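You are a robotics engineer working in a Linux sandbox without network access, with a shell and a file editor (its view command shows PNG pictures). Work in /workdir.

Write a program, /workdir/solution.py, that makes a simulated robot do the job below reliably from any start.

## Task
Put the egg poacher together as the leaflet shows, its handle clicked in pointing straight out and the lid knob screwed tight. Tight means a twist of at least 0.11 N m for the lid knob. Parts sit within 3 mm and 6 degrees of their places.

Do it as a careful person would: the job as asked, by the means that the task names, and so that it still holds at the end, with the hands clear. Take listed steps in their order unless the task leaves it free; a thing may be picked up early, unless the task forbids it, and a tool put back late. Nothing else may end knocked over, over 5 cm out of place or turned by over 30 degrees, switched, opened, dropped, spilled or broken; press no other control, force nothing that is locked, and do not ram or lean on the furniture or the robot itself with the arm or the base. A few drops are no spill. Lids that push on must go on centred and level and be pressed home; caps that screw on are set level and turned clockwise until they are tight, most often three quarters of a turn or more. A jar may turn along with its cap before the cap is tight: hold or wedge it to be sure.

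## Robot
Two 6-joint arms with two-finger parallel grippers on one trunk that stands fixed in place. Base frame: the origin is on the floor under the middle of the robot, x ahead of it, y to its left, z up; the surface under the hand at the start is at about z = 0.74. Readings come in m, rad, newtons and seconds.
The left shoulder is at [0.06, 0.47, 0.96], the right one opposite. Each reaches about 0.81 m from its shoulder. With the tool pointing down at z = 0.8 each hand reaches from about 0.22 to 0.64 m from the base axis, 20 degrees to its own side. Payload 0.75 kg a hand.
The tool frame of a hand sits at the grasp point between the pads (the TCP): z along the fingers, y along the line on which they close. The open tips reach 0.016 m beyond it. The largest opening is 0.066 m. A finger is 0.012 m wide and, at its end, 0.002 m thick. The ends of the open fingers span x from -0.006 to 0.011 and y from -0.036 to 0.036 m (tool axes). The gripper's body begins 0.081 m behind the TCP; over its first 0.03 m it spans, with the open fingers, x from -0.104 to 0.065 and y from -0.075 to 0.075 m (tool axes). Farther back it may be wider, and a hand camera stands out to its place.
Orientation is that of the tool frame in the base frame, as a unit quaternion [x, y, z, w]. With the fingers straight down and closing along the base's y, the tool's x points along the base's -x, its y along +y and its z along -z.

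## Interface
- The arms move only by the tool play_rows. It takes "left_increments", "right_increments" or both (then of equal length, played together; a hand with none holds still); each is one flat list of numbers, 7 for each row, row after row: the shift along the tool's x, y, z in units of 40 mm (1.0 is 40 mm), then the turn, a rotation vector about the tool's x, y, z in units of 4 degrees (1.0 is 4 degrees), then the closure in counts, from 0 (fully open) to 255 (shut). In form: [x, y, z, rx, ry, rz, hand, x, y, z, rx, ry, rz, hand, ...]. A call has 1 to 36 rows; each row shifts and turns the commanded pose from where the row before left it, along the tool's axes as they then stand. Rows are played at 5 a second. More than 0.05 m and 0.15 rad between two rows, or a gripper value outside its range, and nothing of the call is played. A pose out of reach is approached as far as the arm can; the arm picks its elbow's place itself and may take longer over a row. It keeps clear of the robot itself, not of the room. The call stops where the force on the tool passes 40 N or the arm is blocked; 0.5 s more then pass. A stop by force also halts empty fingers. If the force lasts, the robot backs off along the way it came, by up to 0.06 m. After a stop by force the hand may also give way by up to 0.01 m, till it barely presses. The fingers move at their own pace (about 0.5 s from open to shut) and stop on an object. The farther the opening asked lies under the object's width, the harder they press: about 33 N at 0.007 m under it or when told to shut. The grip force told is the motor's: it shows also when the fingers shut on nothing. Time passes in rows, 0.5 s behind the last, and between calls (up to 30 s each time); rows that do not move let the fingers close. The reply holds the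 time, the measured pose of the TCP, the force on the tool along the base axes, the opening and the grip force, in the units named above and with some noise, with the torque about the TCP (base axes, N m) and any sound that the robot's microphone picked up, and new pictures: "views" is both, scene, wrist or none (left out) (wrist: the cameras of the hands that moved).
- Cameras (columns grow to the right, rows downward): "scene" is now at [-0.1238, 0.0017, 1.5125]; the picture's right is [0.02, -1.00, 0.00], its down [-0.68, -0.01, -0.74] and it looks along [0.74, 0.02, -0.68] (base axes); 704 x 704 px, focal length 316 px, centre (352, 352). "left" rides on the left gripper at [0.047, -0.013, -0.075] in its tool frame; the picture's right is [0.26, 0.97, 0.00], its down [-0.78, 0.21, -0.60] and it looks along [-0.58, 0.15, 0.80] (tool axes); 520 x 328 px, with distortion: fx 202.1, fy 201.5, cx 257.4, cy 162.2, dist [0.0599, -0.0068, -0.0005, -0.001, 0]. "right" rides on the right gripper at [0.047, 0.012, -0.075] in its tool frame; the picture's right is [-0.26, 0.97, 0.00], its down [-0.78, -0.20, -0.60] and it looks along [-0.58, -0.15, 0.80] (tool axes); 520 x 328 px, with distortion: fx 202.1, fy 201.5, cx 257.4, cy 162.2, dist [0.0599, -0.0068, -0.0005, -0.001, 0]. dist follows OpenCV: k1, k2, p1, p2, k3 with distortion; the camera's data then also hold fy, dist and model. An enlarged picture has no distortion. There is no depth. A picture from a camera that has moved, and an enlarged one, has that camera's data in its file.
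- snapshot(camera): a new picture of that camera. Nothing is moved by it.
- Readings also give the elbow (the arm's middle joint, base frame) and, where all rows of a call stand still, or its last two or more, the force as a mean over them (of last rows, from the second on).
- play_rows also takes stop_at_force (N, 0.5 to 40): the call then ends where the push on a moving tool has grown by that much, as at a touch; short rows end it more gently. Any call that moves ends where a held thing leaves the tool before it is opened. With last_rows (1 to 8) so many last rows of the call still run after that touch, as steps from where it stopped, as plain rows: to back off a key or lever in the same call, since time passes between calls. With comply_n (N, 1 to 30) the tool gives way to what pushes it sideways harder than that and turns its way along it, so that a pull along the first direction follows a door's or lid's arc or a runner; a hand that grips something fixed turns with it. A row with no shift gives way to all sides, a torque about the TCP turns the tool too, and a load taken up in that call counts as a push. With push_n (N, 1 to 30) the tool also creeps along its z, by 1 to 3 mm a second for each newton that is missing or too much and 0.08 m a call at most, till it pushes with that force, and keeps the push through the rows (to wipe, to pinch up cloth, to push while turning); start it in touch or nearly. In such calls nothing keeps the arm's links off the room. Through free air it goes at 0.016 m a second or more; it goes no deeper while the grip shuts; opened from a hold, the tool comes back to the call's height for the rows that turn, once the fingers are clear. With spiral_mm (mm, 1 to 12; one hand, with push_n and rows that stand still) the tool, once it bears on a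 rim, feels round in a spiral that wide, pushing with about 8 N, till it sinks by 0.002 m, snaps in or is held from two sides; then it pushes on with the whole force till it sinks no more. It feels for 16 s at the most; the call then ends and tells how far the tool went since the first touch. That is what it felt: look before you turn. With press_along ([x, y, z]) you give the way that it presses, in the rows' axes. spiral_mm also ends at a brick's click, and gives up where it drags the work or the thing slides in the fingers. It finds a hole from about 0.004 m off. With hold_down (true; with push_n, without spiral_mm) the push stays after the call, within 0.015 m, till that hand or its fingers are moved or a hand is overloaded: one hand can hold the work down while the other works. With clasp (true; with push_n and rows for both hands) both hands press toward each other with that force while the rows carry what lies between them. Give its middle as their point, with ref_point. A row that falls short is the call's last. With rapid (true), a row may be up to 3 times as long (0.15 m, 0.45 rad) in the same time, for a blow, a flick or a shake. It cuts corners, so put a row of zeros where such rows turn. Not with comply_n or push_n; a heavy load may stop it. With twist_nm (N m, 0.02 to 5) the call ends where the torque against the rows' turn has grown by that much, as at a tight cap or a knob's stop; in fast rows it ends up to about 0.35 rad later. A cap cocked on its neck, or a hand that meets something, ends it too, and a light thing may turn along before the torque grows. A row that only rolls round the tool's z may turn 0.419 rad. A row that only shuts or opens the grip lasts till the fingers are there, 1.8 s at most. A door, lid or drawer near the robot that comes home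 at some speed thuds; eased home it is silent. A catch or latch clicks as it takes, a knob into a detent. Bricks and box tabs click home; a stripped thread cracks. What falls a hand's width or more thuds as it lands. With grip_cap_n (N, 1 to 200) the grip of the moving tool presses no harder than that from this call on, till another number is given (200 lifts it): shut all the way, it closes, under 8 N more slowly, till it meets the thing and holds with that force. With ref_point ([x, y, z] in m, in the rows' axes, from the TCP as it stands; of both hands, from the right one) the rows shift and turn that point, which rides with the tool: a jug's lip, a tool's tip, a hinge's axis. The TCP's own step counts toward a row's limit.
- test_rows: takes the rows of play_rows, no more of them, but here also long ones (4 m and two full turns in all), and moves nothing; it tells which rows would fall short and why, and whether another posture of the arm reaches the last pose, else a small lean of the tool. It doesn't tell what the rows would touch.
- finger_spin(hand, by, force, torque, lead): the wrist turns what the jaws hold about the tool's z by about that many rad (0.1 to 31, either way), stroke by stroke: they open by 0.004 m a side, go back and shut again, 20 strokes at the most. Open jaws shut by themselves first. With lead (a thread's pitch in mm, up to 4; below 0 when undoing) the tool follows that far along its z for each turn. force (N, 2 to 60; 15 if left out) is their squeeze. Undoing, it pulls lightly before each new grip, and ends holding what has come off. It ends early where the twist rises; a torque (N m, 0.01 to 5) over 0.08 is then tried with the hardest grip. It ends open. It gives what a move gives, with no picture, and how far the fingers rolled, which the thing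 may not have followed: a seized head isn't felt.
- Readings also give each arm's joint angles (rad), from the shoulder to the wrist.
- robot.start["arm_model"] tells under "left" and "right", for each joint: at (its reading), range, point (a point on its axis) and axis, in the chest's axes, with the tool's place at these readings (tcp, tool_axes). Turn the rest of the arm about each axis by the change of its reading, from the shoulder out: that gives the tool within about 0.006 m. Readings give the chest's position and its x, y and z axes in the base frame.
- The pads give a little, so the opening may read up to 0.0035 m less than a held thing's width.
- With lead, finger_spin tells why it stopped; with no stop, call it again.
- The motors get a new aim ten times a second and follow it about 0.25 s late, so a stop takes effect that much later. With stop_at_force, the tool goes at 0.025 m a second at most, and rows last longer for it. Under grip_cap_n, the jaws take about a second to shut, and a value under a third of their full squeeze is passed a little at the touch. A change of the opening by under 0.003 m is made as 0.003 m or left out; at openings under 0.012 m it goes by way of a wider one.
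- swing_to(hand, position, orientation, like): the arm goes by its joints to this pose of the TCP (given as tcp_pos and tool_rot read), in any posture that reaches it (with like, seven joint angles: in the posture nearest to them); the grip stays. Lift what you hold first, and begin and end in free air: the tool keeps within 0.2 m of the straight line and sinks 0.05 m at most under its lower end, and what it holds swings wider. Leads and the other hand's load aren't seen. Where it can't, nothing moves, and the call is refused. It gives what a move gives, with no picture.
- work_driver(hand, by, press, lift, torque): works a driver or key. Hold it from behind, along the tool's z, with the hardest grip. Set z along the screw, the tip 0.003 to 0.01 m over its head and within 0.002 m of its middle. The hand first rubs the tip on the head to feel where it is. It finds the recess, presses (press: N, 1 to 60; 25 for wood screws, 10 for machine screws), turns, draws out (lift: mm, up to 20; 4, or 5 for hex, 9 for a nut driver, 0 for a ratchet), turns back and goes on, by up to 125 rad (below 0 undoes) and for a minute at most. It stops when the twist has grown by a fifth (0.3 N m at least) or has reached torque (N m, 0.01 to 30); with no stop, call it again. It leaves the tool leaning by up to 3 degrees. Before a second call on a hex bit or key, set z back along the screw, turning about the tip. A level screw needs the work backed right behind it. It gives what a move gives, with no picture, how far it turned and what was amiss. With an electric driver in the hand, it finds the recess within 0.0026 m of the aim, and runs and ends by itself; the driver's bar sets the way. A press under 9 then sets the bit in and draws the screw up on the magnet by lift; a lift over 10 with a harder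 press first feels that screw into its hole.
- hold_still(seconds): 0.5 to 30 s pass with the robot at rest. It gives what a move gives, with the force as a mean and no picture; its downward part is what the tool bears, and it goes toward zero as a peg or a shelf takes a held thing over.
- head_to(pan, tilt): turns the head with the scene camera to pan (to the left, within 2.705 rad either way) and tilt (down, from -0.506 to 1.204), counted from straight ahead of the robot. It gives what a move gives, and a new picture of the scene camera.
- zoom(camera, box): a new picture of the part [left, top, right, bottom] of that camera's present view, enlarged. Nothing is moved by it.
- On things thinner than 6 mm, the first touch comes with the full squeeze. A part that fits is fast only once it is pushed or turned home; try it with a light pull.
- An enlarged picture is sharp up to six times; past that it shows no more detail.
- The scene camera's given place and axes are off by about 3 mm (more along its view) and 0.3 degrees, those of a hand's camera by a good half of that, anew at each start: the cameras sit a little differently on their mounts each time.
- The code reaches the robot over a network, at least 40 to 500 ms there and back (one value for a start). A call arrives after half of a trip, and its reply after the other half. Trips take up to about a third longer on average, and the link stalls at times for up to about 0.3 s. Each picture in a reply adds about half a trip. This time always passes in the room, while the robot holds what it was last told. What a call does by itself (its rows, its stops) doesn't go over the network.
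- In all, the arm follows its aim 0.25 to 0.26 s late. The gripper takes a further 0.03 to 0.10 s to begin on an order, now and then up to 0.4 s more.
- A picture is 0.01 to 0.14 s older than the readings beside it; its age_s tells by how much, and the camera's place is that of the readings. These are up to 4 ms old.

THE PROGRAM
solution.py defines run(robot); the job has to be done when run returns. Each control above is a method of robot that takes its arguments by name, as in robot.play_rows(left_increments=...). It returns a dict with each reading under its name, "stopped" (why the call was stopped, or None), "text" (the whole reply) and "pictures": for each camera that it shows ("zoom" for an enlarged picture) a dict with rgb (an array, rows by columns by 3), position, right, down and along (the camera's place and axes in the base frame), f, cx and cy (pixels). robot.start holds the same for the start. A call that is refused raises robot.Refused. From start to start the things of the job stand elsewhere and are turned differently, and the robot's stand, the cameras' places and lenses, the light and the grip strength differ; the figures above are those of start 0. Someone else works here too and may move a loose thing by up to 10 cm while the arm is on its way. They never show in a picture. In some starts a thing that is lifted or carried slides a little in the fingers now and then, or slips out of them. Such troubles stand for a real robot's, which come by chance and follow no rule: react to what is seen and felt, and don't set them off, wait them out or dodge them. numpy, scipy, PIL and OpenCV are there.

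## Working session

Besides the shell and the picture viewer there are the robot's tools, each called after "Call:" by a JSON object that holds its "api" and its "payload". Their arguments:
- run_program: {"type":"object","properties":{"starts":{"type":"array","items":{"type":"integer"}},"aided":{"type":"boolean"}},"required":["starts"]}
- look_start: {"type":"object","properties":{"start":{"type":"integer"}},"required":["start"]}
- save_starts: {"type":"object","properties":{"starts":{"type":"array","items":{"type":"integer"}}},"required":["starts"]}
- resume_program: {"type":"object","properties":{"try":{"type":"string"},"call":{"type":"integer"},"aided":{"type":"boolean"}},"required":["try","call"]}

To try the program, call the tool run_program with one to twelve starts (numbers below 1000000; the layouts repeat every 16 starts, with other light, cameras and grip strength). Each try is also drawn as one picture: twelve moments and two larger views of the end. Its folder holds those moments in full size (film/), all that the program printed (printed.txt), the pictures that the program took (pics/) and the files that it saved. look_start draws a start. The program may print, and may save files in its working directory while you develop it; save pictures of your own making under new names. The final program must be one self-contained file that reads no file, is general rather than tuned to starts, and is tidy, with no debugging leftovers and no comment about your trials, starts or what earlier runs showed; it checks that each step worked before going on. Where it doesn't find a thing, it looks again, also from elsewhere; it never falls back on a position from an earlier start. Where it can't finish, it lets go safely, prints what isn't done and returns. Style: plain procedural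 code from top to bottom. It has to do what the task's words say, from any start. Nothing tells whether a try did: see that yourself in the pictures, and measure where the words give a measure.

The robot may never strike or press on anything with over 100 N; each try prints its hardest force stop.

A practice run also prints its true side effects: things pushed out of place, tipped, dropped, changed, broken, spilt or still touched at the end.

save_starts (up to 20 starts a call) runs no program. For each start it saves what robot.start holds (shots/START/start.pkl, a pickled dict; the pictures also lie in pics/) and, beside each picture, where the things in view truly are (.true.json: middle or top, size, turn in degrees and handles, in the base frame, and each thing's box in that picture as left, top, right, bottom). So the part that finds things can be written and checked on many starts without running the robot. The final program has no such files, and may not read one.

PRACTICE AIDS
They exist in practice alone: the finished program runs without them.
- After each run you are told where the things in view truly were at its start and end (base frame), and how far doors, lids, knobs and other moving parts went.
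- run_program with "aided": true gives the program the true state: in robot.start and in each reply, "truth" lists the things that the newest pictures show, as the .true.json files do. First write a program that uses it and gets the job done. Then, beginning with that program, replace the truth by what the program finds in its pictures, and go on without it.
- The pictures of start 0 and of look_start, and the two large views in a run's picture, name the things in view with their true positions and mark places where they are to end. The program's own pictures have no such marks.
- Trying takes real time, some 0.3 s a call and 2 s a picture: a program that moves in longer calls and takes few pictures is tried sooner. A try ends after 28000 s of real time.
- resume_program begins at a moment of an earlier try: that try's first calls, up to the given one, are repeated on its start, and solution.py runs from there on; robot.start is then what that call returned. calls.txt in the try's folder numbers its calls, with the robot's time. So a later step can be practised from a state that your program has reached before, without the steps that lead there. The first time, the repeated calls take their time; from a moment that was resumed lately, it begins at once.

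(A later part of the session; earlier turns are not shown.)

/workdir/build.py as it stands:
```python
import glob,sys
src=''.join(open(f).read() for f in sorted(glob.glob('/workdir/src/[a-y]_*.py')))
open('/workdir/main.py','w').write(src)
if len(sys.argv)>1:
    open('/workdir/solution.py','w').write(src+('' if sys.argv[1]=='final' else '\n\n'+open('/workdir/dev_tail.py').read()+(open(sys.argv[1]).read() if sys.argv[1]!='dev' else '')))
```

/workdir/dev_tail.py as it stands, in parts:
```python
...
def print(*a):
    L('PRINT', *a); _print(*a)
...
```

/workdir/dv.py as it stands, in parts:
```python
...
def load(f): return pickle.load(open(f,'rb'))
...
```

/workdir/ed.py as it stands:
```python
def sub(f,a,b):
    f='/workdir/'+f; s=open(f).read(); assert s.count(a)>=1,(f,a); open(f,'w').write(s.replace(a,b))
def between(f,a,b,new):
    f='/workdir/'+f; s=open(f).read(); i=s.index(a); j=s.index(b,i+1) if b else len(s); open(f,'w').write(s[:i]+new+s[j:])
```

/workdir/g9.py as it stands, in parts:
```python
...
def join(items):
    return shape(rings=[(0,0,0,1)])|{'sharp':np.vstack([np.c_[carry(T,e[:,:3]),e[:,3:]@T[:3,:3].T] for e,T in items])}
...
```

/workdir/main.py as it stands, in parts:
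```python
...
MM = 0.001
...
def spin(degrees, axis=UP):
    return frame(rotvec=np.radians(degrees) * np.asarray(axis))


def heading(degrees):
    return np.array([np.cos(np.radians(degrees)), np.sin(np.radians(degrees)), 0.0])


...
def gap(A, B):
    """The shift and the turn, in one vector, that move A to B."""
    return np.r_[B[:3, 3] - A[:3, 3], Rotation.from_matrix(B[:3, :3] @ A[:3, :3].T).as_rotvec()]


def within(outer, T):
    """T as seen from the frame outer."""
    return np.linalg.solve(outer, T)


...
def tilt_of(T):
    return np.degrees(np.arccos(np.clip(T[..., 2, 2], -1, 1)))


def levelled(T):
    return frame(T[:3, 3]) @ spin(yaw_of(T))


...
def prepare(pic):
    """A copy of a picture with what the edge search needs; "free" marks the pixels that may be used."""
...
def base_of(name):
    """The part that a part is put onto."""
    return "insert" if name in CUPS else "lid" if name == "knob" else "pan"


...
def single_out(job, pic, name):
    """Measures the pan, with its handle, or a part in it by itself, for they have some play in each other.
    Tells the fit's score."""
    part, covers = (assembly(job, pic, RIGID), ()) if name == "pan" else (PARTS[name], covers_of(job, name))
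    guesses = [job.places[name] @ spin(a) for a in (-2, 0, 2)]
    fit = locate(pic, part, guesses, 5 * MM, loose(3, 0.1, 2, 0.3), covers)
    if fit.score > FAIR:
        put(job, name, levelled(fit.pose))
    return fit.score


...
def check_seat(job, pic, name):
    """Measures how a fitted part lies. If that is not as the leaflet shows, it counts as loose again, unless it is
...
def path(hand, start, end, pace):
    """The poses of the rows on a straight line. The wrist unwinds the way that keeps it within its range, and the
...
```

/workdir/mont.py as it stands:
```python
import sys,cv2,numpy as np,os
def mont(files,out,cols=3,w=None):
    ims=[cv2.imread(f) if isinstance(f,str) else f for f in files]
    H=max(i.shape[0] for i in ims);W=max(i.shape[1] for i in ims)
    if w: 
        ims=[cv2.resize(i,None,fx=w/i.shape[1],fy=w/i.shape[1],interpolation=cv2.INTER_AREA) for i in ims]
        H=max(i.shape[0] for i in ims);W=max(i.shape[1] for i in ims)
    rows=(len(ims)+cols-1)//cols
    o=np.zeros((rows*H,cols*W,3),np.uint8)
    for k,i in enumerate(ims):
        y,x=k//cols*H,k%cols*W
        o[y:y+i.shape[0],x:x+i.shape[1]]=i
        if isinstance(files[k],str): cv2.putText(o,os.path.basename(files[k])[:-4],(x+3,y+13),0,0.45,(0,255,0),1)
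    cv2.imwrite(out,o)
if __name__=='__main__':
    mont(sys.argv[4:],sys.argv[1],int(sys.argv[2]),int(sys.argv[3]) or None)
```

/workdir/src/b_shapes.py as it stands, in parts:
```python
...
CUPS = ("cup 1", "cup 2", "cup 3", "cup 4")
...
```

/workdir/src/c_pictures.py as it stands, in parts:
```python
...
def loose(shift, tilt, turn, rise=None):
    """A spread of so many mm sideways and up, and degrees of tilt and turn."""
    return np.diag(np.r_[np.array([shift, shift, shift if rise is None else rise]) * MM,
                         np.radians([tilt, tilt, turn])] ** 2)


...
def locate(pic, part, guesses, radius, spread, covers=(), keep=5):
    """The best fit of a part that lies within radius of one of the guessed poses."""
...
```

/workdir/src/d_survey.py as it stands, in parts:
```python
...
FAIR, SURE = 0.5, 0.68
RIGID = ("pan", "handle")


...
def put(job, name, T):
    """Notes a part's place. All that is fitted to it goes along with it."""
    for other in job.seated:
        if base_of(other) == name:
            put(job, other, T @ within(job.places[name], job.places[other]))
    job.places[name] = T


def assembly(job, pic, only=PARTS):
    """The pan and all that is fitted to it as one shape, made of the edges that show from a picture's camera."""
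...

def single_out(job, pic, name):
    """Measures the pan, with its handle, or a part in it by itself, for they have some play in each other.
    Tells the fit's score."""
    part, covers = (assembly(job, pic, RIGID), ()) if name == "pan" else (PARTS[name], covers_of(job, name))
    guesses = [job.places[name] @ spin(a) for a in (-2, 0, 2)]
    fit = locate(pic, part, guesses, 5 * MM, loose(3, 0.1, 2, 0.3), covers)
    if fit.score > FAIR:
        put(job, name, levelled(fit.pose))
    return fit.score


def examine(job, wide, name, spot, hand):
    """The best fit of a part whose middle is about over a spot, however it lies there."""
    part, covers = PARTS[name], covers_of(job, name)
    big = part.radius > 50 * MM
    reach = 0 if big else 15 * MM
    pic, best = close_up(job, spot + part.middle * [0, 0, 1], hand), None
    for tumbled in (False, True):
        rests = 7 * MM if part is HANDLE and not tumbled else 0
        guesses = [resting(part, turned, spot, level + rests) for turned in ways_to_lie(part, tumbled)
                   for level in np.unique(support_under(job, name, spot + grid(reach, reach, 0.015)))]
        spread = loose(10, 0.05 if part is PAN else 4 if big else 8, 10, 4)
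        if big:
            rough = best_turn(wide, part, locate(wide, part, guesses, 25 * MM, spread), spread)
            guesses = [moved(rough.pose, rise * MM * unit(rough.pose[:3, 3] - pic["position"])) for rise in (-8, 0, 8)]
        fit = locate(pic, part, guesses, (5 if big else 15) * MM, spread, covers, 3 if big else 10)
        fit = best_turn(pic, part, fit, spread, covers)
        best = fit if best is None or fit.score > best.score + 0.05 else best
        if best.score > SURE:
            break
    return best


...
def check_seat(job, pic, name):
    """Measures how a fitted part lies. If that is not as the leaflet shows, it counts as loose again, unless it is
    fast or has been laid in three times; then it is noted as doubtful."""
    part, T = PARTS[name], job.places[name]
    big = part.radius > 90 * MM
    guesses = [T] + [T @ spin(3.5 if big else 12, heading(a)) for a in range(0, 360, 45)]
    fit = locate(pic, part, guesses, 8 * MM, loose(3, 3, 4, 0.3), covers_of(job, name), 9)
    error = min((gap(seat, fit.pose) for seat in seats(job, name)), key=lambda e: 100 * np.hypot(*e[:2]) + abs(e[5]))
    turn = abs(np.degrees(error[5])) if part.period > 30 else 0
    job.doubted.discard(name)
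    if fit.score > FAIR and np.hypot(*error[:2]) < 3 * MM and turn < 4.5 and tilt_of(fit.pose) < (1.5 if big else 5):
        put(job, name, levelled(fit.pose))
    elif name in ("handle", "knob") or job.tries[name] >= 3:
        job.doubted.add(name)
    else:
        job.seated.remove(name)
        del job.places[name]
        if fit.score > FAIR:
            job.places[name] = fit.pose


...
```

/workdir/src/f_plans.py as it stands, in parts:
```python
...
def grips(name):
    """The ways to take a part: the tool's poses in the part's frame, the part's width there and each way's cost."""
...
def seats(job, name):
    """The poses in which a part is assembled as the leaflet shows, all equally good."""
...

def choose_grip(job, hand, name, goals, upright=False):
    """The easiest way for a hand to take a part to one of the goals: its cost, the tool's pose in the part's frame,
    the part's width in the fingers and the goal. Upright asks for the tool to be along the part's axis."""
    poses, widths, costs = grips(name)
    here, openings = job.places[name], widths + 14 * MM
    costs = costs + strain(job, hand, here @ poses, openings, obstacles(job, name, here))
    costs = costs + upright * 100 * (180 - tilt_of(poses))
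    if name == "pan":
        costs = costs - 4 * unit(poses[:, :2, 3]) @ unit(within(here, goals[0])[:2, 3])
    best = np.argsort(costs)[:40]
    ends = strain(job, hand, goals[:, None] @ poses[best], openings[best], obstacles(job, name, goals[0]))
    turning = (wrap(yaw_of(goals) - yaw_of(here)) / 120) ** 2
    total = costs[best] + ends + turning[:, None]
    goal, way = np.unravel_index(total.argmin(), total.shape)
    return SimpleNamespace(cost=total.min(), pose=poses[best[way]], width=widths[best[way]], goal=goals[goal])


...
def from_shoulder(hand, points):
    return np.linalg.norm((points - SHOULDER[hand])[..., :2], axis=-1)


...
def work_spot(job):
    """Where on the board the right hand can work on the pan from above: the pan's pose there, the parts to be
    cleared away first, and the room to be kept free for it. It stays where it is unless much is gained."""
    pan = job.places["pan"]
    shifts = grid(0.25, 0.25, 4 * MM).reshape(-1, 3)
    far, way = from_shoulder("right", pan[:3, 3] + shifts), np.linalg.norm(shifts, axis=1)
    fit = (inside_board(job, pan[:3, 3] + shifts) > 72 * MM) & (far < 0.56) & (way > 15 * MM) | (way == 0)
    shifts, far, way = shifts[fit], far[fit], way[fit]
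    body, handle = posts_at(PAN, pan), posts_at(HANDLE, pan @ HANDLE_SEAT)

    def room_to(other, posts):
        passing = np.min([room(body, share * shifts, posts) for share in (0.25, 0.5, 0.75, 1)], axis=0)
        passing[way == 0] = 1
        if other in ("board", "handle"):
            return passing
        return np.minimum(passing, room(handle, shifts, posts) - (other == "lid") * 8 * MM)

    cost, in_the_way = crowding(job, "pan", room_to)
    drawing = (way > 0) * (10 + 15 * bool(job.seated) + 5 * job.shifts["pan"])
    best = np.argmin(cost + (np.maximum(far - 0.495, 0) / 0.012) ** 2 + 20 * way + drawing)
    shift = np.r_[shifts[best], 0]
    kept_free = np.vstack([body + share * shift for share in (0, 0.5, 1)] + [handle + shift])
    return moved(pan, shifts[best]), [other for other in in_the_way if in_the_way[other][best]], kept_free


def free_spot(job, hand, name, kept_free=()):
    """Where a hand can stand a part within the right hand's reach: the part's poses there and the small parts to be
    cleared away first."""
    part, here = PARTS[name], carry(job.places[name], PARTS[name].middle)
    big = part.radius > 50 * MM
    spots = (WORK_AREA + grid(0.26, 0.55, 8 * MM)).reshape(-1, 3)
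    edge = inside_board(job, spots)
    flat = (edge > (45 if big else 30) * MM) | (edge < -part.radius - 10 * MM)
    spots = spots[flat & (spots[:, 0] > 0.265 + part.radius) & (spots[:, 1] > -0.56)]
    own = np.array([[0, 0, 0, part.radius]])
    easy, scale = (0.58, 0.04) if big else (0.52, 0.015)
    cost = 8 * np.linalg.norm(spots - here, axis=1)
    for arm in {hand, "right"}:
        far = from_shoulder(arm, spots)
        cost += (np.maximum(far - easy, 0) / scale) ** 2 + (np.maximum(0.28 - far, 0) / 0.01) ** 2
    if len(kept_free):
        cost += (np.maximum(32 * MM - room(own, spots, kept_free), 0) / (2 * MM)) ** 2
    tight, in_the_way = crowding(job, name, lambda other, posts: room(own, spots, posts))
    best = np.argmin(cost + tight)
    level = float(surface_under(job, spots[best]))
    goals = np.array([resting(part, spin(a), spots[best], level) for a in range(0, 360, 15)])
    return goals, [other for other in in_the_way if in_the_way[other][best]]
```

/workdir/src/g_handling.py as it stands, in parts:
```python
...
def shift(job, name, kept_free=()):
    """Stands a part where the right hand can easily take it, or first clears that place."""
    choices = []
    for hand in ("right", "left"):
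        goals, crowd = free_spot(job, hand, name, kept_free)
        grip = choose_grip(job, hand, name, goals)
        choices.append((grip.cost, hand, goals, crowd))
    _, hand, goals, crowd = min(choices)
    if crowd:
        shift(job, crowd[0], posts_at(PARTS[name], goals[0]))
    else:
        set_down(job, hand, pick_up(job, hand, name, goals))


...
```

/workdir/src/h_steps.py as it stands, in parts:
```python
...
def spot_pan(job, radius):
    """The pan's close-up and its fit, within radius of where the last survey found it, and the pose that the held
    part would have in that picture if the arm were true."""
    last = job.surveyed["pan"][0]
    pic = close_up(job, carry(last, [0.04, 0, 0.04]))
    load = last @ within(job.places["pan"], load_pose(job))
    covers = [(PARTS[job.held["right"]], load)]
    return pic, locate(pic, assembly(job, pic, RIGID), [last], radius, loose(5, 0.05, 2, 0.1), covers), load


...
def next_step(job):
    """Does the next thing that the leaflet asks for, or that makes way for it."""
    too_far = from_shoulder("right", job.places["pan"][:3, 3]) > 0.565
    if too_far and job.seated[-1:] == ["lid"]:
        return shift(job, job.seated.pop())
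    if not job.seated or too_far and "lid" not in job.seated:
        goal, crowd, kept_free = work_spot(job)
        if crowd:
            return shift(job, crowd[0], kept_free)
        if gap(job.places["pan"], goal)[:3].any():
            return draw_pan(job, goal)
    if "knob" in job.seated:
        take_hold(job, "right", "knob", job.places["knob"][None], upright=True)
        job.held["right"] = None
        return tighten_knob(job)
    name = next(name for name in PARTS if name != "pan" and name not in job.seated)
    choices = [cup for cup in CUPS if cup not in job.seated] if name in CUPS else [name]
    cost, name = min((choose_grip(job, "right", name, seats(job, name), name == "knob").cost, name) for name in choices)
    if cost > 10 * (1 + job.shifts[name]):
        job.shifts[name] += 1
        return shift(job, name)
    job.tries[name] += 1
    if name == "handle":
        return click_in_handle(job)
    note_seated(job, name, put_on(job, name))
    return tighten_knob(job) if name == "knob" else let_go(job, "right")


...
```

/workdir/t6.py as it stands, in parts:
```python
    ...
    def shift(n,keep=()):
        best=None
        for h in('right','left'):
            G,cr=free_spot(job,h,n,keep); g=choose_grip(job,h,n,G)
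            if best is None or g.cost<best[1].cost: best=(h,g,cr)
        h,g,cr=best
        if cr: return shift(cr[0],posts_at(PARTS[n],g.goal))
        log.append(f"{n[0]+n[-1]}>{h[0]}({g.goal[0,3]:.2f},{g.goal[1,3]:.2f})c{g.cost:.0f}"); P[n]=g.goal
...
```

```bash
cd /workdir && cat > /tmp/e2.py <<'E'
import sys; sys.path.insert(0,'/workdir')
from ed import *
sub('src/f_plans.py','drawing = (way > 0) * (10 + 15 * bool(job.seated) + 5 * job.shifts["pan"])','drawing = (way > 0) * (6 + 5 * job.shifts["pan"])')
sub('src/f_plans.py','(0.58, 0.04) if big','(0.58, 0.028) if big')
sub('src/f_plans.py','''def choose_grip(job, hand, name, goals, upright=False):
    """The easiest way for a hand to take a part to one of the goals: its cost, the tool's pose in the part's frame,
    the part's width in the fingers and the goal. Upright asks for the tool to be along the part's axis."""
    poses, widths, costs = grips(name)
    here, openings = job.places[name], widths + 14 * MM
''','''def choose_grip(job, hand, name, goals, upright=False, here=None):
    """The easiest way for a hand to take a part, from its place or from here, to one of the goals: its cost, the
    tool's pose in the part's frame, the part's width in the fingers and the goal. Upright asks for the tool to be
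    along the part's axis. The pan is best drawn by that side of its rim which goes ahead."""
    poses, widths, costs = grips(name)
    here, openings = job.places[name] if here is None else here, widths + 14 * MM
''')
sub('src/g_handling.py','''    """Stands a part where the right hand can easily take it, or first clears that place."""
''','''    """Stands a part where the right hand can easily take it, or first clears that place. A cup whose turn has come
    is stood so that it can be taken to a hole as it is."""
''')
sub('src/g_handling.py','''        grip = choose_grip(job, hand, name, goals)
        choices.append((grip.cost, hand, goals, crowd))
''','''        if name in CUPS and "insert" in job.seated:
            onward = np.array([choose_grip(job, "right", name, seats(job, name), here=goal).cost for goal in goals])
            goals = goals[onward < onward.min() + 1.5]
        choices.append((choose_grip(job, hand, name, goals).cost, hand, goals, crowd))
''')
sub('src/h_steps.py','''    too_far = from_shoulder("right", job.places["pan"][:3, 3]) > 0.565
    if too_far and job.seated[-1:] == ["lid"]:
        return shift(job, job.seated.pop())
    if not job.seated or too_far and "lid" not in job.seated:
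''','''    far = from_shoulder("right", job.places["pan"][:3, 3])
    if far > 0.58 and job.seated[-1:] == ["lid"]:
        return shift(job, job.seated.pop())
    if not job.seated or far > 0.56 and "lid" not in job.seated:
''')
sub('t6.py',"G,cr=free_spot(job,h,n,keep); g=","G,cr=free_spot(job,h,n,keep)\n            if n in CUPS and 'insert' in job.seated:\n                o=np.array([choose_grip(job,'right',n,seats(job,n),here=g).cost for g in G]); G=G[o<o.min()+1.5]\n            g=")
E
python3 /tmp/e2.py && python3 build.py && python3 t6.py
```

```text
0 PAN(0.530,-0.243)r0.522c-3 he:5/t20 c1>l(0.30,-0.09)c1 c3>l(0.30,0.08)c0 it>l(0.45,0.02)c1 it:2/t15 c1:0/t0 c4:0/t0 c3:4/t15T c2>l(0.30,0.00)c0 c2:1/t0 ld:1/t15 kb:0/t0 1s
1 c4>r(0.35,-0.26)c0 PAN(0.470,-0.145)r0.523c-1 he:1/t0 c3>l(0.30,0.00)c0 it>l(0.44,0.08)c2 it:5/t30 c4:0/t0 c3:1/t0 c2>l(0.30,0.00)c0 c2:1/t0 c1>l(0.30,0.00)c0 c1:4/t10T ld:0/t0 kb:1/t0 2s
2 c3>r(0.30,-0.15)c0 kb>r(0.35,-0.28)c0 PAN(0.462,-0.171)r0.501c-3 he:0/t0 c4>l(0.30,-0.01)c0 it>l(0.44,0.06)c1 it:3/t25 c3:0/t0 c4:1/t0 c1>l(0.30,0.00)c0 c1:1/t0 c2>l(0.30,0.00)c0 c2:4/t10 ld:0/t0 kb:0/t0 2s
3 PAN(0.466,-0.183)r0.497c-3 he:0/t0 it>l(0.45,0.04)c2 it:2/t20 c4:1/t0 c3>l(0.30,0.00)c0 c3:0/t0 c2>l(0.30,0.00)c0 c2:0/t0 c1>l(0.30,0.00)c0 c1:3/t10 ld:2/t20 kb:0/t0 2s
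4 PAN(0.506,-0.253)r0.496c-4 he:1/t0 c2>r(0.30,-0.07)c0 c3>r(0.30,-0.32)c0 it>l(0.44,0.00)c1 it:1/t10 c3:0/t0 c2:0/t0 c4:1/t5 c1>l(0.30,0.00)c0 c1:1/t0 ld:1/t15 kb:0/t0 1s
5 c4>r(0.35,-0.26)c0 PAN(0.512,-0.263)r0.497c-3 he:1/t0 c3>l(0.30,0.00)c0 it>l(0.49,0.00)c4 it:2/t20 c3:0/t0 c1:0/t0 c4:1/t0 c2>l(0.30,0.00)c0 c2:2/t5 ld:2/t20 kb:0/t0 1s
6 c3>r(0.32,-0.20)c0 PAN(0.482,-0.153)r0.528c-1 he:0/t0 it>l(0.47,0.08)c1 it:5/t30 c3:0/t0 c4:1/t5 c2>l(0.30,0.00)c0 c2:1/t0 c1>l(0.30,0.00)c1 c1:6/t15T ld:0/t5 kb:0/t0 1s
7 c4>l(0.30,-0.00)c0 kb>r(0.31,-0.17)c0 PAN(0.462,-0.128)r0.528c-1 he:0/t0 c2>l(0.30,-0.09)c1 c3>l(0.30,0.08)c0 it>l(0.46,0.10)c0 it:6/t35 c2:0/t0 c4:1/t0 c3:5/t20T c1>l(0.30,0.00)c0 c1:1/t0 ld:0/t0 kb:0/t0 2s
8 c4>r(0.34,-0.04)c0 PAN(0.470,-0.145)r0.523c-1 he:1/t0 c1>l(0.30,-0.12)c2 c3>l(0.30,0.04)c0 it>l(0.45,0.08)c1 it:5/t30 c3:0/t0 c4:0/t0 c1:3/t0 c2>l(0.30,0.00)c0 c2:5/t10T ld:0/t0 kb:0/t0 1s
9 c4>r(0.30,-0.12)c0 PAN(0.462,-0.137)r0.522c-4 he:0/t0 c1>l(0.30,0.11)c0 it>l(0.48,0.09)c1 it:8/t40 c3:0/t0 c4:1/t0 c1:10/t30T c2>l(0.30,0.00)c0 c2:1/t0 ld:0/t0 kb:0/t0 1s
10 PAN(0.538,-0.255)r0.524c-3 he:6/t30 c2>l(0.30,-0.05)c1 c4>r(0.33,-0.14)c0 it>l(0.45,0.01)c1 it:1/t15 c4:0/t0 c2:0/t0 c3>l(0.30,0.00)c0 c3:1/t0 c1>l(0.30,0.00)c0 c1:4/t10T ld:2/t20 kb:0/t0 2s
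11 c3>r(0.30,-0.01)c0 PAN(0.486,-0.153)r0.531c-1 he:0/t0 c1>l(0.30,0.13)c1 it>l(0.45,0.08)c1 it:5/t30 c3:0/t0 c4:1/t0 c1:4/t25 c2>l(0.30,0.00)c1 c2:6/t15T ld:0/t5 kb:0/t0 1s
12 kb>r(0.31,-0.20)c0 PAN(0.466,-0.183)r0.497c-3 he:0/t0 c1>l(0.30,0.00)c0 c4>l(0.30,0.10)c0 it>l(0.45,0.05)c1 it:3/t25 c1:0/t0 c3:0/t0 c4:6/t25T c2>l(0.30,0.00)c0 c2:1/t0 ld:1/t15 kb:0/t0 1s
13 kb>r(0.35,-0.08)c0 PAN(0.466,-0.183)r0.497c-3 he:0/t0 c2>l(0.30,0.11)c0 it>l(0.48,0.04)c1 it:4/t25 c3:0/t0 c4:0/t0 c2:2/t15 c1>l(0.30,0.00)c0 c1:2/t10 ld:0/t0 kb:0/t0 1s
14 c4>r(0.35,-0.31)c0 PAN(0.494,-0.228)r0.497c-4 he:0/t0 it>l(0.47,0.00)c1 it:1/t15 c4:0/t0 c3:1/t10 c2:3/t25 c1>l(0.30,0.00)c0 c1:1/t0 ld:0/t5 kb:0/t0 1s
15 c3>r(0.31,-0.12)c0 PAN(0.466,-0.183)r0.497c-3 he:0/t0 c2>l(0.30,-0.03)c0 it>l(0.48,0.04)c2 it:4/t25 c3:0/t0 c2:1/t0 c4:9/t30T c1>l(0.30,-0.03)c0 c1:3/t10 ld:0/t0 kb:3/t0 1s
```

```bash
cd /workdir && cat > t16.py <<'E'
from dv import *
import main,glob,sys
from multiprocessing import Pool
def one(f):
    d=load(f); job=SimpleNamespace(**d['job']); pic=prepare(d['pic']); job.seated=list(job.seated); job.doubted=set()
    name=f.split('_')[-1][:-4].replace('cup','cup '); t0=time.time()
    job.tries={name:0}
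    p0=job.places['pan']; s=single_out(job,pic,'pan'); g=np.round(gap(p0,job.places['pan'])[[0,1,5]]*[1000,1000,57],1)
    s2=single_out(job,pic,base_of(name)) if base_of(name)!='pan' else 0
    last={}; lo=main.locate
    def loc(*a,**k): last['f']=lo(*a,**k); return last['f']
    main.locate=loc; S=seats(job,name); check_seat(job,pic,name); main.locate=lo; T=last['f'].pose
    e=min((gap(s_,T) for s_ in S),key=lambda e:100*np.hypot(*e[:2])+abs(e[5]))
    return f"{f[9:17]} {f.split('/')[-1][:3]} {name:7s} pan {s:.2f}{g} base {s2:.2f} | {name in job.seated and name not in job.doubted} {last['f'].score:.2f} {np.round(e*[1000,1000,1000,57,57,57],1)} {time.time()-t0:.1f}s"
fs=sorted(glob.glob('runs/024_start*/d/*sits_[lkih]*.pkl')+glob.glob('runs/024_start[49]/d/*sits_cup*.pkl')[::4])
with Pool(2) as p: print('\n'.join(p.map(one,fs)))
E
python3 t16.py
```

```text
start1/d 030 handle  pan 0.66[ 0. -0. -0.] base 0.00 | True 0.81 [-0.3  0.3 -0.   0.7  0.   0.9] 0.3s
start1/d 035 handle  pan 0.66[ 0. -0.  0.] base 0.00 | False 0.82 [ 3.1  3.  -0.   7.9 -5.8  5. ] 0.3s
start1/d 045 insert  pan 0.75[ 1.4 -0.6  0.3] base 0.00 | True 0.89 [-1.4  0.6 -0.  -0.1  0.1 -0.4] 0.7s
start1/d 113 lid     pan 0.77[ 0.4  0.6 -0.2] base 0.00 | True 0.74 [-0.4 -0.6 -0.1 -0.1 -0.1  0.1] 0.9s
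start1/d 121 knob    pan 0.76[ 0.2  0.1 -0.1] base 0.75 | True 0.60 [ 0.2  0.   0.   0.8 -0.1 -0.9] 0.7s
start10/ 042 handle  pan 0.70[ 0. -0. -0.] base 0.00 | True 0.77 [ 0.7  0.2  0.   0.6 -0.2  0.1] 0.2s
start10/ 047 handle  pan 0.71[ 0. -0. -0.] base 0.00 | True 0.78 [ 1.1 -1.1  0.  -0.2 -0.7 -0.2] 0.2s
start10/ 051 handle  pan 0.71[ 0. -0. -0.] base 0.00 | True 0.76 [ 1.2 -1.2 -0.  -0.4 -0.6 -0.3] 0.3s
start10/ 057 handle  pan 0.70[ 0. -0. -0.] base 0.00 | True 0.76 [ 1.2  0.1 -0.   0.5 -0.1  0.3] 0.3s
start10/ 066 insert  pan 0.78[ 0. -0. -0.] base 0.00 | True 0.87 [-1.8  0.4 -0.  -0.2  0.2 -1.5] 0.8s
start10/ 144 lid     pan 0.68[-0.2 -0.5  0.1] base 0.00 | True 0.80 [ 0.2  0.3 -0.  -0.3  0.1 -0.2] 0.9s
start10/ 152 knob    pan 0.71[ 0.4 -0.  -0.1] base 0.76 | True 0.67 [ 0.5 -0.   0.  -1.  -2.1 -0.5] 0.8s
start4/d 021 handle  pan 0.67[ 0. -0. -0.] base 0.00 | True 0.81 [-0.3  0.4 -0.   0.6 -0.3  0.9] 0.3s
start4/d 026 handle  pan 0.69[ 0. -0. -0.] base 0.00 | True 0.82 [ 0.2  0.5 -0.   0.8 -0.4  1.3] 0.3s
start4/d 035 insert  pan 0.76[1.3 0.4 2.5] base 0.00 | True 0.89 [-1.4 -0.5 -0.   0.1 -0.1 -2.4] 0.8s
start4/d 056 cup 1   pan 0.79[-2.9 -0.3 -0.9] base 0.85 | True 0.89 [ 1.3 -0.2 -0.   0.  -0.   0.5] 0.6s
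start4/d 066 cup 1   pan 0.78[-2.8 -0.3 -0.9] base 0.85 | True 0.89 [ 1.2 -0.2  0.   0.1 -0.1  0.6] 0.6s
start4/d 087 cup 4   pan 0.78[-2.7 -0.3 -0.9] base 0.85 | True 0.92 [-0.  -0.7  0.1  0.1 -0.1  2. ] 0.6s
start4/d 088 cup 1   pan 0.78[-2.7 -0.3 -0.9] base 0.84 | True 0.90 [ 1.2 -0.1  0.1  0.  -0.1  0.6] 0.6s
start4/d 099 cup 1   pan 0.78[-2.6 -0.2 -0.9] base 0.85 | True 0.89 [ 1.2 -0.2  0.1  0.  -0.   0.6] 0.6s
start4/d 130 cup 4   pan 0.79[-2.4 -0.3 -0.5] base 0.83 | True 0.92 [ 0.5 -0.6  0.1  0.  -0.1  1.7] 0.6s
start4/d 152 lid     pan 0.80[ 0.4 -0.3 -0.1] base 0.00 | True 0.77 [-0.2  0.3 -0.1 -0.  -0.2  0.2] 0.9s
start4/d 161 knob    pan 0.80[ 0.2  0.3 -0.1] base 0.74 | True 0.77 [ 0.1 -0.3  0.  -0.4 -0.1  6.1] 0.7s
start5/d 045 handle  pan 0.63[ 0.1 -0.1 -0.1] base 0.00 | True 0.82 [ 0.5 -0.2 -0.   0.8 -0.   0.5] 0.3s
start5/d 050 handle  pan 0.65[ 0.  -0.1 -0.1] base 0.00 | False 0.81 [ 4.7  1.3 -0.   6.6 -7.6  5. ] 0.3s
start5/d 056 handle  pan 0.63[-0.1  0.  -0. ] base 0.00 | True 0.81 [ 1.7 -0.2 -0.   0.9 -0.1  1.3] 0.3s
start5/d 065 insert  pan 0.69[ 1.2 -1.2  0.1] base 0.00 | True 0.89 [-1.3  1.3 -0.1 -0.5 -0.1 -0.4] 0.7s
start5/d 130 lid     pan 0.74[-0.1 -0.3  0. ] base 0.00 | True 0.73 [ 0.   0.2 -0.1 -0.4 -0.2  0.2] 0.9s
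start5/d 141 knob    pan 0.73[ 0.2  0.3 -0. ] base 0.64 | True 0.76 [-0.1  0.2  0.  -0.2 -0.3 -4.2] 0.7s
start6/d 060 handle  pan 0.69[ 0. -0. -0.] base 0.00 | True 0.83 [ 0.1  0.1 -0.   0.9  0.4  0.8] 0.3s
start6/d 065 handle  pan 0.69[ 0. -0. -0.] base 0.00 | True 0.83 [ 0.5  0.1 -0.   0.7  0.5  0.9] 0.3s
start6/d 074 insert  pan 0.77[ 0.1  0.1 -0.1] base 0.00 | True 0.87 [-1.2 -0.7 -0.1 -0.1 -0.   2.3] 0.8s
start6/d 138 lid     pan 0.77[-0.2 -0.4  0.1] base 0.00 | True 0.75 [ 0.5  0.3 -0.2 -0.1 -0.2 -0.2] 0.9s
start6/d 143 lid     pan 0.76[ 0.2 -0.2 -0. ] base 0.00 | True 0.75 [ 0.3  0.2 -0.3 -0.1 -0.3 -0.1] 0.9s
start6/d 154 knob    pan 0.77[ 0.3  0.1 -0.1] base 0.73 | True 0.71 [ 0.1 -0.1  0.  -0.1 -0.5  5.9] 0.8s
start8/d 026 handle  pan 0.66[-0. -0. -0.] base 0.00 | True 0.79 [ 0.4  0.3 -0.   1.   0.5  0.5] 0.3s
start8/d 031 handle  pan 0.67[ 0.  0. -0.] base 0.00 | True 0.79 [ 0.9  0.4 -0.   1.   0.5  0.8] 0.3s
start8/d 037 handle  pan 0.65[ 0. -0. -0.] base 0.00 | True 0.80 [ 1.4  0.5 -0.   0.9  0.5  1. ] 0.3s
start8/d 046 insert  pan 0.73[ 0.2  0.1 -0.1] base 0.00 | True 0.87 [-1.2 -0.8 -0.1 -0.3  0.1  1.6] 0.8s
start8/d 113 lid     pan 0.65[ 0.2 -0.7 -0. ] base 0.00 | True 0.73 [-0.2  0.5 -0.1 -0.4 -0.1 -0.4] 1.0s
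start8/d 124 knob    pan 0.61[ 0.4 -2.4 -0. ] base 0.68 | True 0.75 [ 0.1  0.   0.  -0.7 -0.3  2.3] 0.8s
start9/d 026 handle  pan 0.66[ 0. -0.  0.] base 0.00 | False 0.77 [ 3.6  2.8 -0.   7.1 -8.4  4.9] 0.3s
start9/d 031 handle  pan 0.67[ 0. -0.  0.] base 0.00 | False 0.79 [ 3.7  2.9 -0.   6.8 -8.   5. ] 0.3s
start9/d 061 handle  pan 0.69[ 0. -0.  0.] base 0.00 | False 0.80 [ 3.8  2.9 -0.   7.5 -7.4  5.2] 0.3s
start9/d 070 insert  pan 0.75[ 1.   0.5 -0.3] base 0.00 | True 0.88 [-1.  -0.5 -0.   0.1  0.1  0.4] 0.7s
start9/d 076 insert  pan 0.76[ 0.7 -0.3 -0.2] base 0.00 | True 0.87 [-1.  -0.5  0.   0.1  0.1  0.4] 0.6s
start9/d 100 cup 4   pan 0.75[-0.1 -0.1  0. ] base 0.86 | True 0.89 [ 0.  -0.5 -0.   0.3  0.1  1.9] 0.6s
start9/d 119 cup 1   pan 0.76[ 0.1 -0.3 -0. ] base 0.86 | True 0.90 [-0.4  0.  -0.   0.   0.2  2.5] 0.6s
start9/d 129 cup 4   pan 0.74[-2.3 -1.   0.6] base 0.76 | True 0.89 [1.  0.6 0.1 0.2 0.1 0.4] 0.8s
start9/d 140 lid     pan 0.69[-4.5 -0.4  1.4] base 0.00 | False 0.69 [ 8.2  2.6  0.1  2.2 -3.2  0.8] 0.9s
start9/d 150 lid     pan 0.70[-2.9 -0.4  0.9] base 0.00 | False 0.69 [ 8.8  1.9  0.2  1.6 -3.7 -0.9] 0.9s
start9/d 160 lid     pan 0.71[-0.1  0.1  0. ] base 0.00 | False 0.69 [ 8.8  2.   0.2  1.6 -3.7 -0.5] 0.9s
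start9/d 184 cup 4   pan 0.71[-1.9 -2.5  0.5] base 0.69 | False 0.86 [-2.2 -2.7  0.1  0.3  0.1  2. ] 0.7s
start9/d 196 cup 3   pan 0.71[-1.8 -2.5  0.5] base 0.67 | True 0.88 [2.  2.1 0.2 0.1 0.1 2.2] 0.7s
start9/d 198 cup 1   pan 0.71[-1.8 -2.5  0.5] base 0.67 | False 0.90 [ 2.2 -2.2 -0.1  0.   0.2  5.5] 0.7s
start9/d 212 cup 1   pan 0.71[-1.8 -2.5  0.5] base 0.69 | False 0.90 [ 2.2 -2.3 -0.2  0.   0.2  5.4] 0.8s
start9/d 223 cup 3   pan 0.70[-1.7 -2.5  0.5] base 0.68 | True 0.88 [2.  2.1 0.2 0.1 0.1 2.2] 0.8s
start9/d 224 cup 4   pan 0.70[-1.7 -2.5  0.5] base 0.68 | False 0.87 [-2.2 -2.7  0.1  0.3  0.1  2.2] 0.8s
```

```bash
cd /workdir && cat > /tmp/e3.py <<'E'
import sys; sys.path.insert(0,'/workdir')
from ed import *
between('src/d_survey.py','def single_out(','def examine(','''def single_out(job, pic, name):
    """Measures the pan with its handle, the insert with its cups or the lid by themselves, for they have some play
    in each other. Tells the fit's score."""
    pan = job.places["pan"]
    guesses = [pan @ spin(a) for a in (-2, 0, 2)]
    fit = locate(pic, assembly(job, pic, GROUPS[name]), guesses, 5 * MM, loose(3, 0.1, 2, 0.3))
    if fit.score > FAIR:
        put(job, name, levelled(fit.pose @ within(pan, job.places[name])))
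    return fit.score


''')
sub('src/d_survey.py','RIGID = ("pan", "handle")\n','GROUPS = {"pan": ("pan", "handle"), "insert": ("insert", *CUPS), "lid": ("lid",), "knob": ("knob",)}\n')
sub('src/h_steps.py','''    return pic, locate(pic, assembly(job, pic, RIGID), [last], radius, loose(5, 0.05, 2, 0.1), covers), load''',
'''    return pic, locate(pic, assembly(job, pic, GROUPS["pan"]), [last], radius, loose(5, 0.05, 2, 0.1), covers), load''')
sub('src/d_survey.py','''    guesses = [T] + [T @ spin(3.5 if big else 12, heading(a)) for a in range(0, 360, 45)]
''','''    guesses = [T] + [T @ spin(3.5, heading(a)) for a in range(0, 360, 45) if big]
''')
sub('src/d_survey.py','''    job.doubted.discard(name)
    if fit.score > FAIR and np.hypot(*error[:2]) < 3 * MM and turn < 4.5 and tilt_of(fit.pose) < (1.5 if big else 5):''','''    level = tilt_of(fit.pose) < (1.5 if big else 5)
    job.doubted.discard(name)
    if fit.score > 0.45 and np.hypot(*error[:2]) < 3.5 * MM and turn < 4.5 and level:''')
E
python3 /tmp/e3.py && python3 build.py && python3 t16.py | awk '/False/ || /cup/ || /knob/'
```

```text
start1/d 121 knob    pan 0.76[ 0.2  0.1 -0.1] base 0.75 | True 0.60 [ 0.2  0.   0.   0.8 -0.1 -1. ] 0.2s
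start10/ 152 knob    pan 0.71[ 0.4 -0.  -0.1] base 0.76 | True 0.65 [ 0.6 -0.1  0.  -0.9 -2.3 -0.7] 0.2s
start4/d 056 cup 1   pan 0.79[-2.9 -0.3 -0.9] base 0.77 | True 0.90 [ 0.2 -0.1 -0.   0.  -0.  -0.3] 0.2s
start4/d 066 cup 1   pan 0.78[-2.8 -0.3 -0.9] base 0.84 | True 0.89 [ 0.7 -0.1  0.   0.1 -0.1  0.3] 0.2s
start4/d 087 cup 4   pan 0.78[-2.7 -0.3 -0.9] base 0.86 | True 0.92 [-0.4 -0.8  0.1  0.  -0.1  2.1] 0.2s
start4/d 088 cup 1   pan 0.78[-2.7 -0.3 -0.9] base 0.87 | True 0.90 [ 1.  -0.1  0.1  0.1 -0.1  0.7] 0.2s
start4/d 099 cup 1   pan 0.78[-2.6 -0.2 -0.9] base 0.76 | True 0.89 [ 0.  -1.1  0.1  0.  -0.  -0.6] 0.2s
start4/d 130 cup 4   pan 0.79[-2.4 -0.3 -0.5] base 0.86 | True 0.92 [-0.7 -1.1  0.1  0.  -0.1  2.5] 0.2s
start4/d 161 knob    pan 0.80[ 0.2  0.3 -0.1] base 0.75 | True 0.77 [ 0.1 -0.3  0.  -0.4 -0.1  6.1] 0.2s
start5/d 141 knob    pan 0.73[ 0.2  0.3 -0. ] base 0.64 | True 0.76 [-0.1  0.2  0.  -0.3 -0.3 -4.3] 0.2s
start6/d 154 knob    pan 0.77[ 0.3  0.1 -0.1] base 0.74 | True 0.76 [ 0.1 -0.1  0.  -0.6 -0.6  5.8] 0.2s
start8/d 124 knob    pan 0.61[ 0.4 -2.4 -0. ] base 0.68 | True 0.74 [ 0.3  0.1  0.  -0.7 -0.9  2.3] 0.2s
start9/d 100 cup 4   pan 0.75[-0.1 -0.1  0. ] base 0.78 | True 0.89 [-0.   0.4 -0.   0.3  0.1  1.2] 0.2s
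start9/d 119 cup 1   pan 0.76[ 0.1 -0.3 -0. ] base 0.86 | True 0.90 [-0.8  0.4 -0.   0.   0.2  2.3] 0.2s
start9/d 129 cup 4   pan 0.74[-2.3 -1.   0.6] base 0.75 | True 0.89 [-0.1  0.5  0.1  0.2  0.1  0.9] 0.2s
start9/d 140 lid     pan 0.69[-4.5 -0.4  1.4] base 0.00 | False 0.69 [ 8.2  2.6  0.1  2.2 -3.2  0.8] 1.0s
start9/d 150 lid     pan 0.70[-2.9 -0.4  0.9] base 0.00 | False 0.69 [ 8.8  1.9  0.2  1.6 -3.7 -0.9] 0.9s
start9/d 160 lid     pan 0.71[-0.1  0.1  0. ] base 0.00 | False 0.69 [ 8.8  2.   0.2  1.6 -3.7 -0.5] 0.9s
start9/d 184 cup 4   pan 0.71[-1.9 -2.5  0.5] base 0.84 | True 0.90 [-0.2  0.6  0.1  0.3  0.1  1. ] 0.2s
start9/d 196 cup 3   pan 0.71[-1.8 -2.5  0.5] base 0.84 | True 0.88 [-1.8 -0.4  0.2  0.1  0.1 -2.2] 0.2s
start9/d 198 cup 1   pan 0.71[-1.8 -2.5  0.5] base 0.84 | True 0.91 [-1.6  1.1 -0.1  0.   0.2  1.4] 0.2s
start9/d 212 cup 1   pan 0.71[-1.8 -2.5  0.5] base 0.84 | True 0.91 [-1.6  1.1 -0.2 -0.   0.2  1.3] 0.2s
start9/d 223 cup 3   pan 0.70[-1.7 -2.5  0.5] base 0.84 | True 0.88 [-1.7 -0.4  0.2  0.   0.1 -2.2] 0.2s
start9/d 224 cup 4   pan 0.70[-1.7 -2.5  0.5] base 0.84 | True 0.91 [-0.3  0.7  0.1  0.4  0.1  1.1] 0.2s
```

```bash
cd /workdir && python3 - <<'E'
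from ed import *
sub('src/d_survey.py','''        put(job, name, levelled(fit.pose))
    elif name in ("handle", "knob")''','''        put(job, name, T if name == "handle" else levelled(fit.pose))
    elif name in ("handle", "knob")''')
E
python3 build.py dev && python3 -m pyflakes main.py; awk 'length>120{print FILENAME": "FNR}' src/*.py
```

```text
src/h_steps.py: 61
python3.13: No module named pyflakes
```

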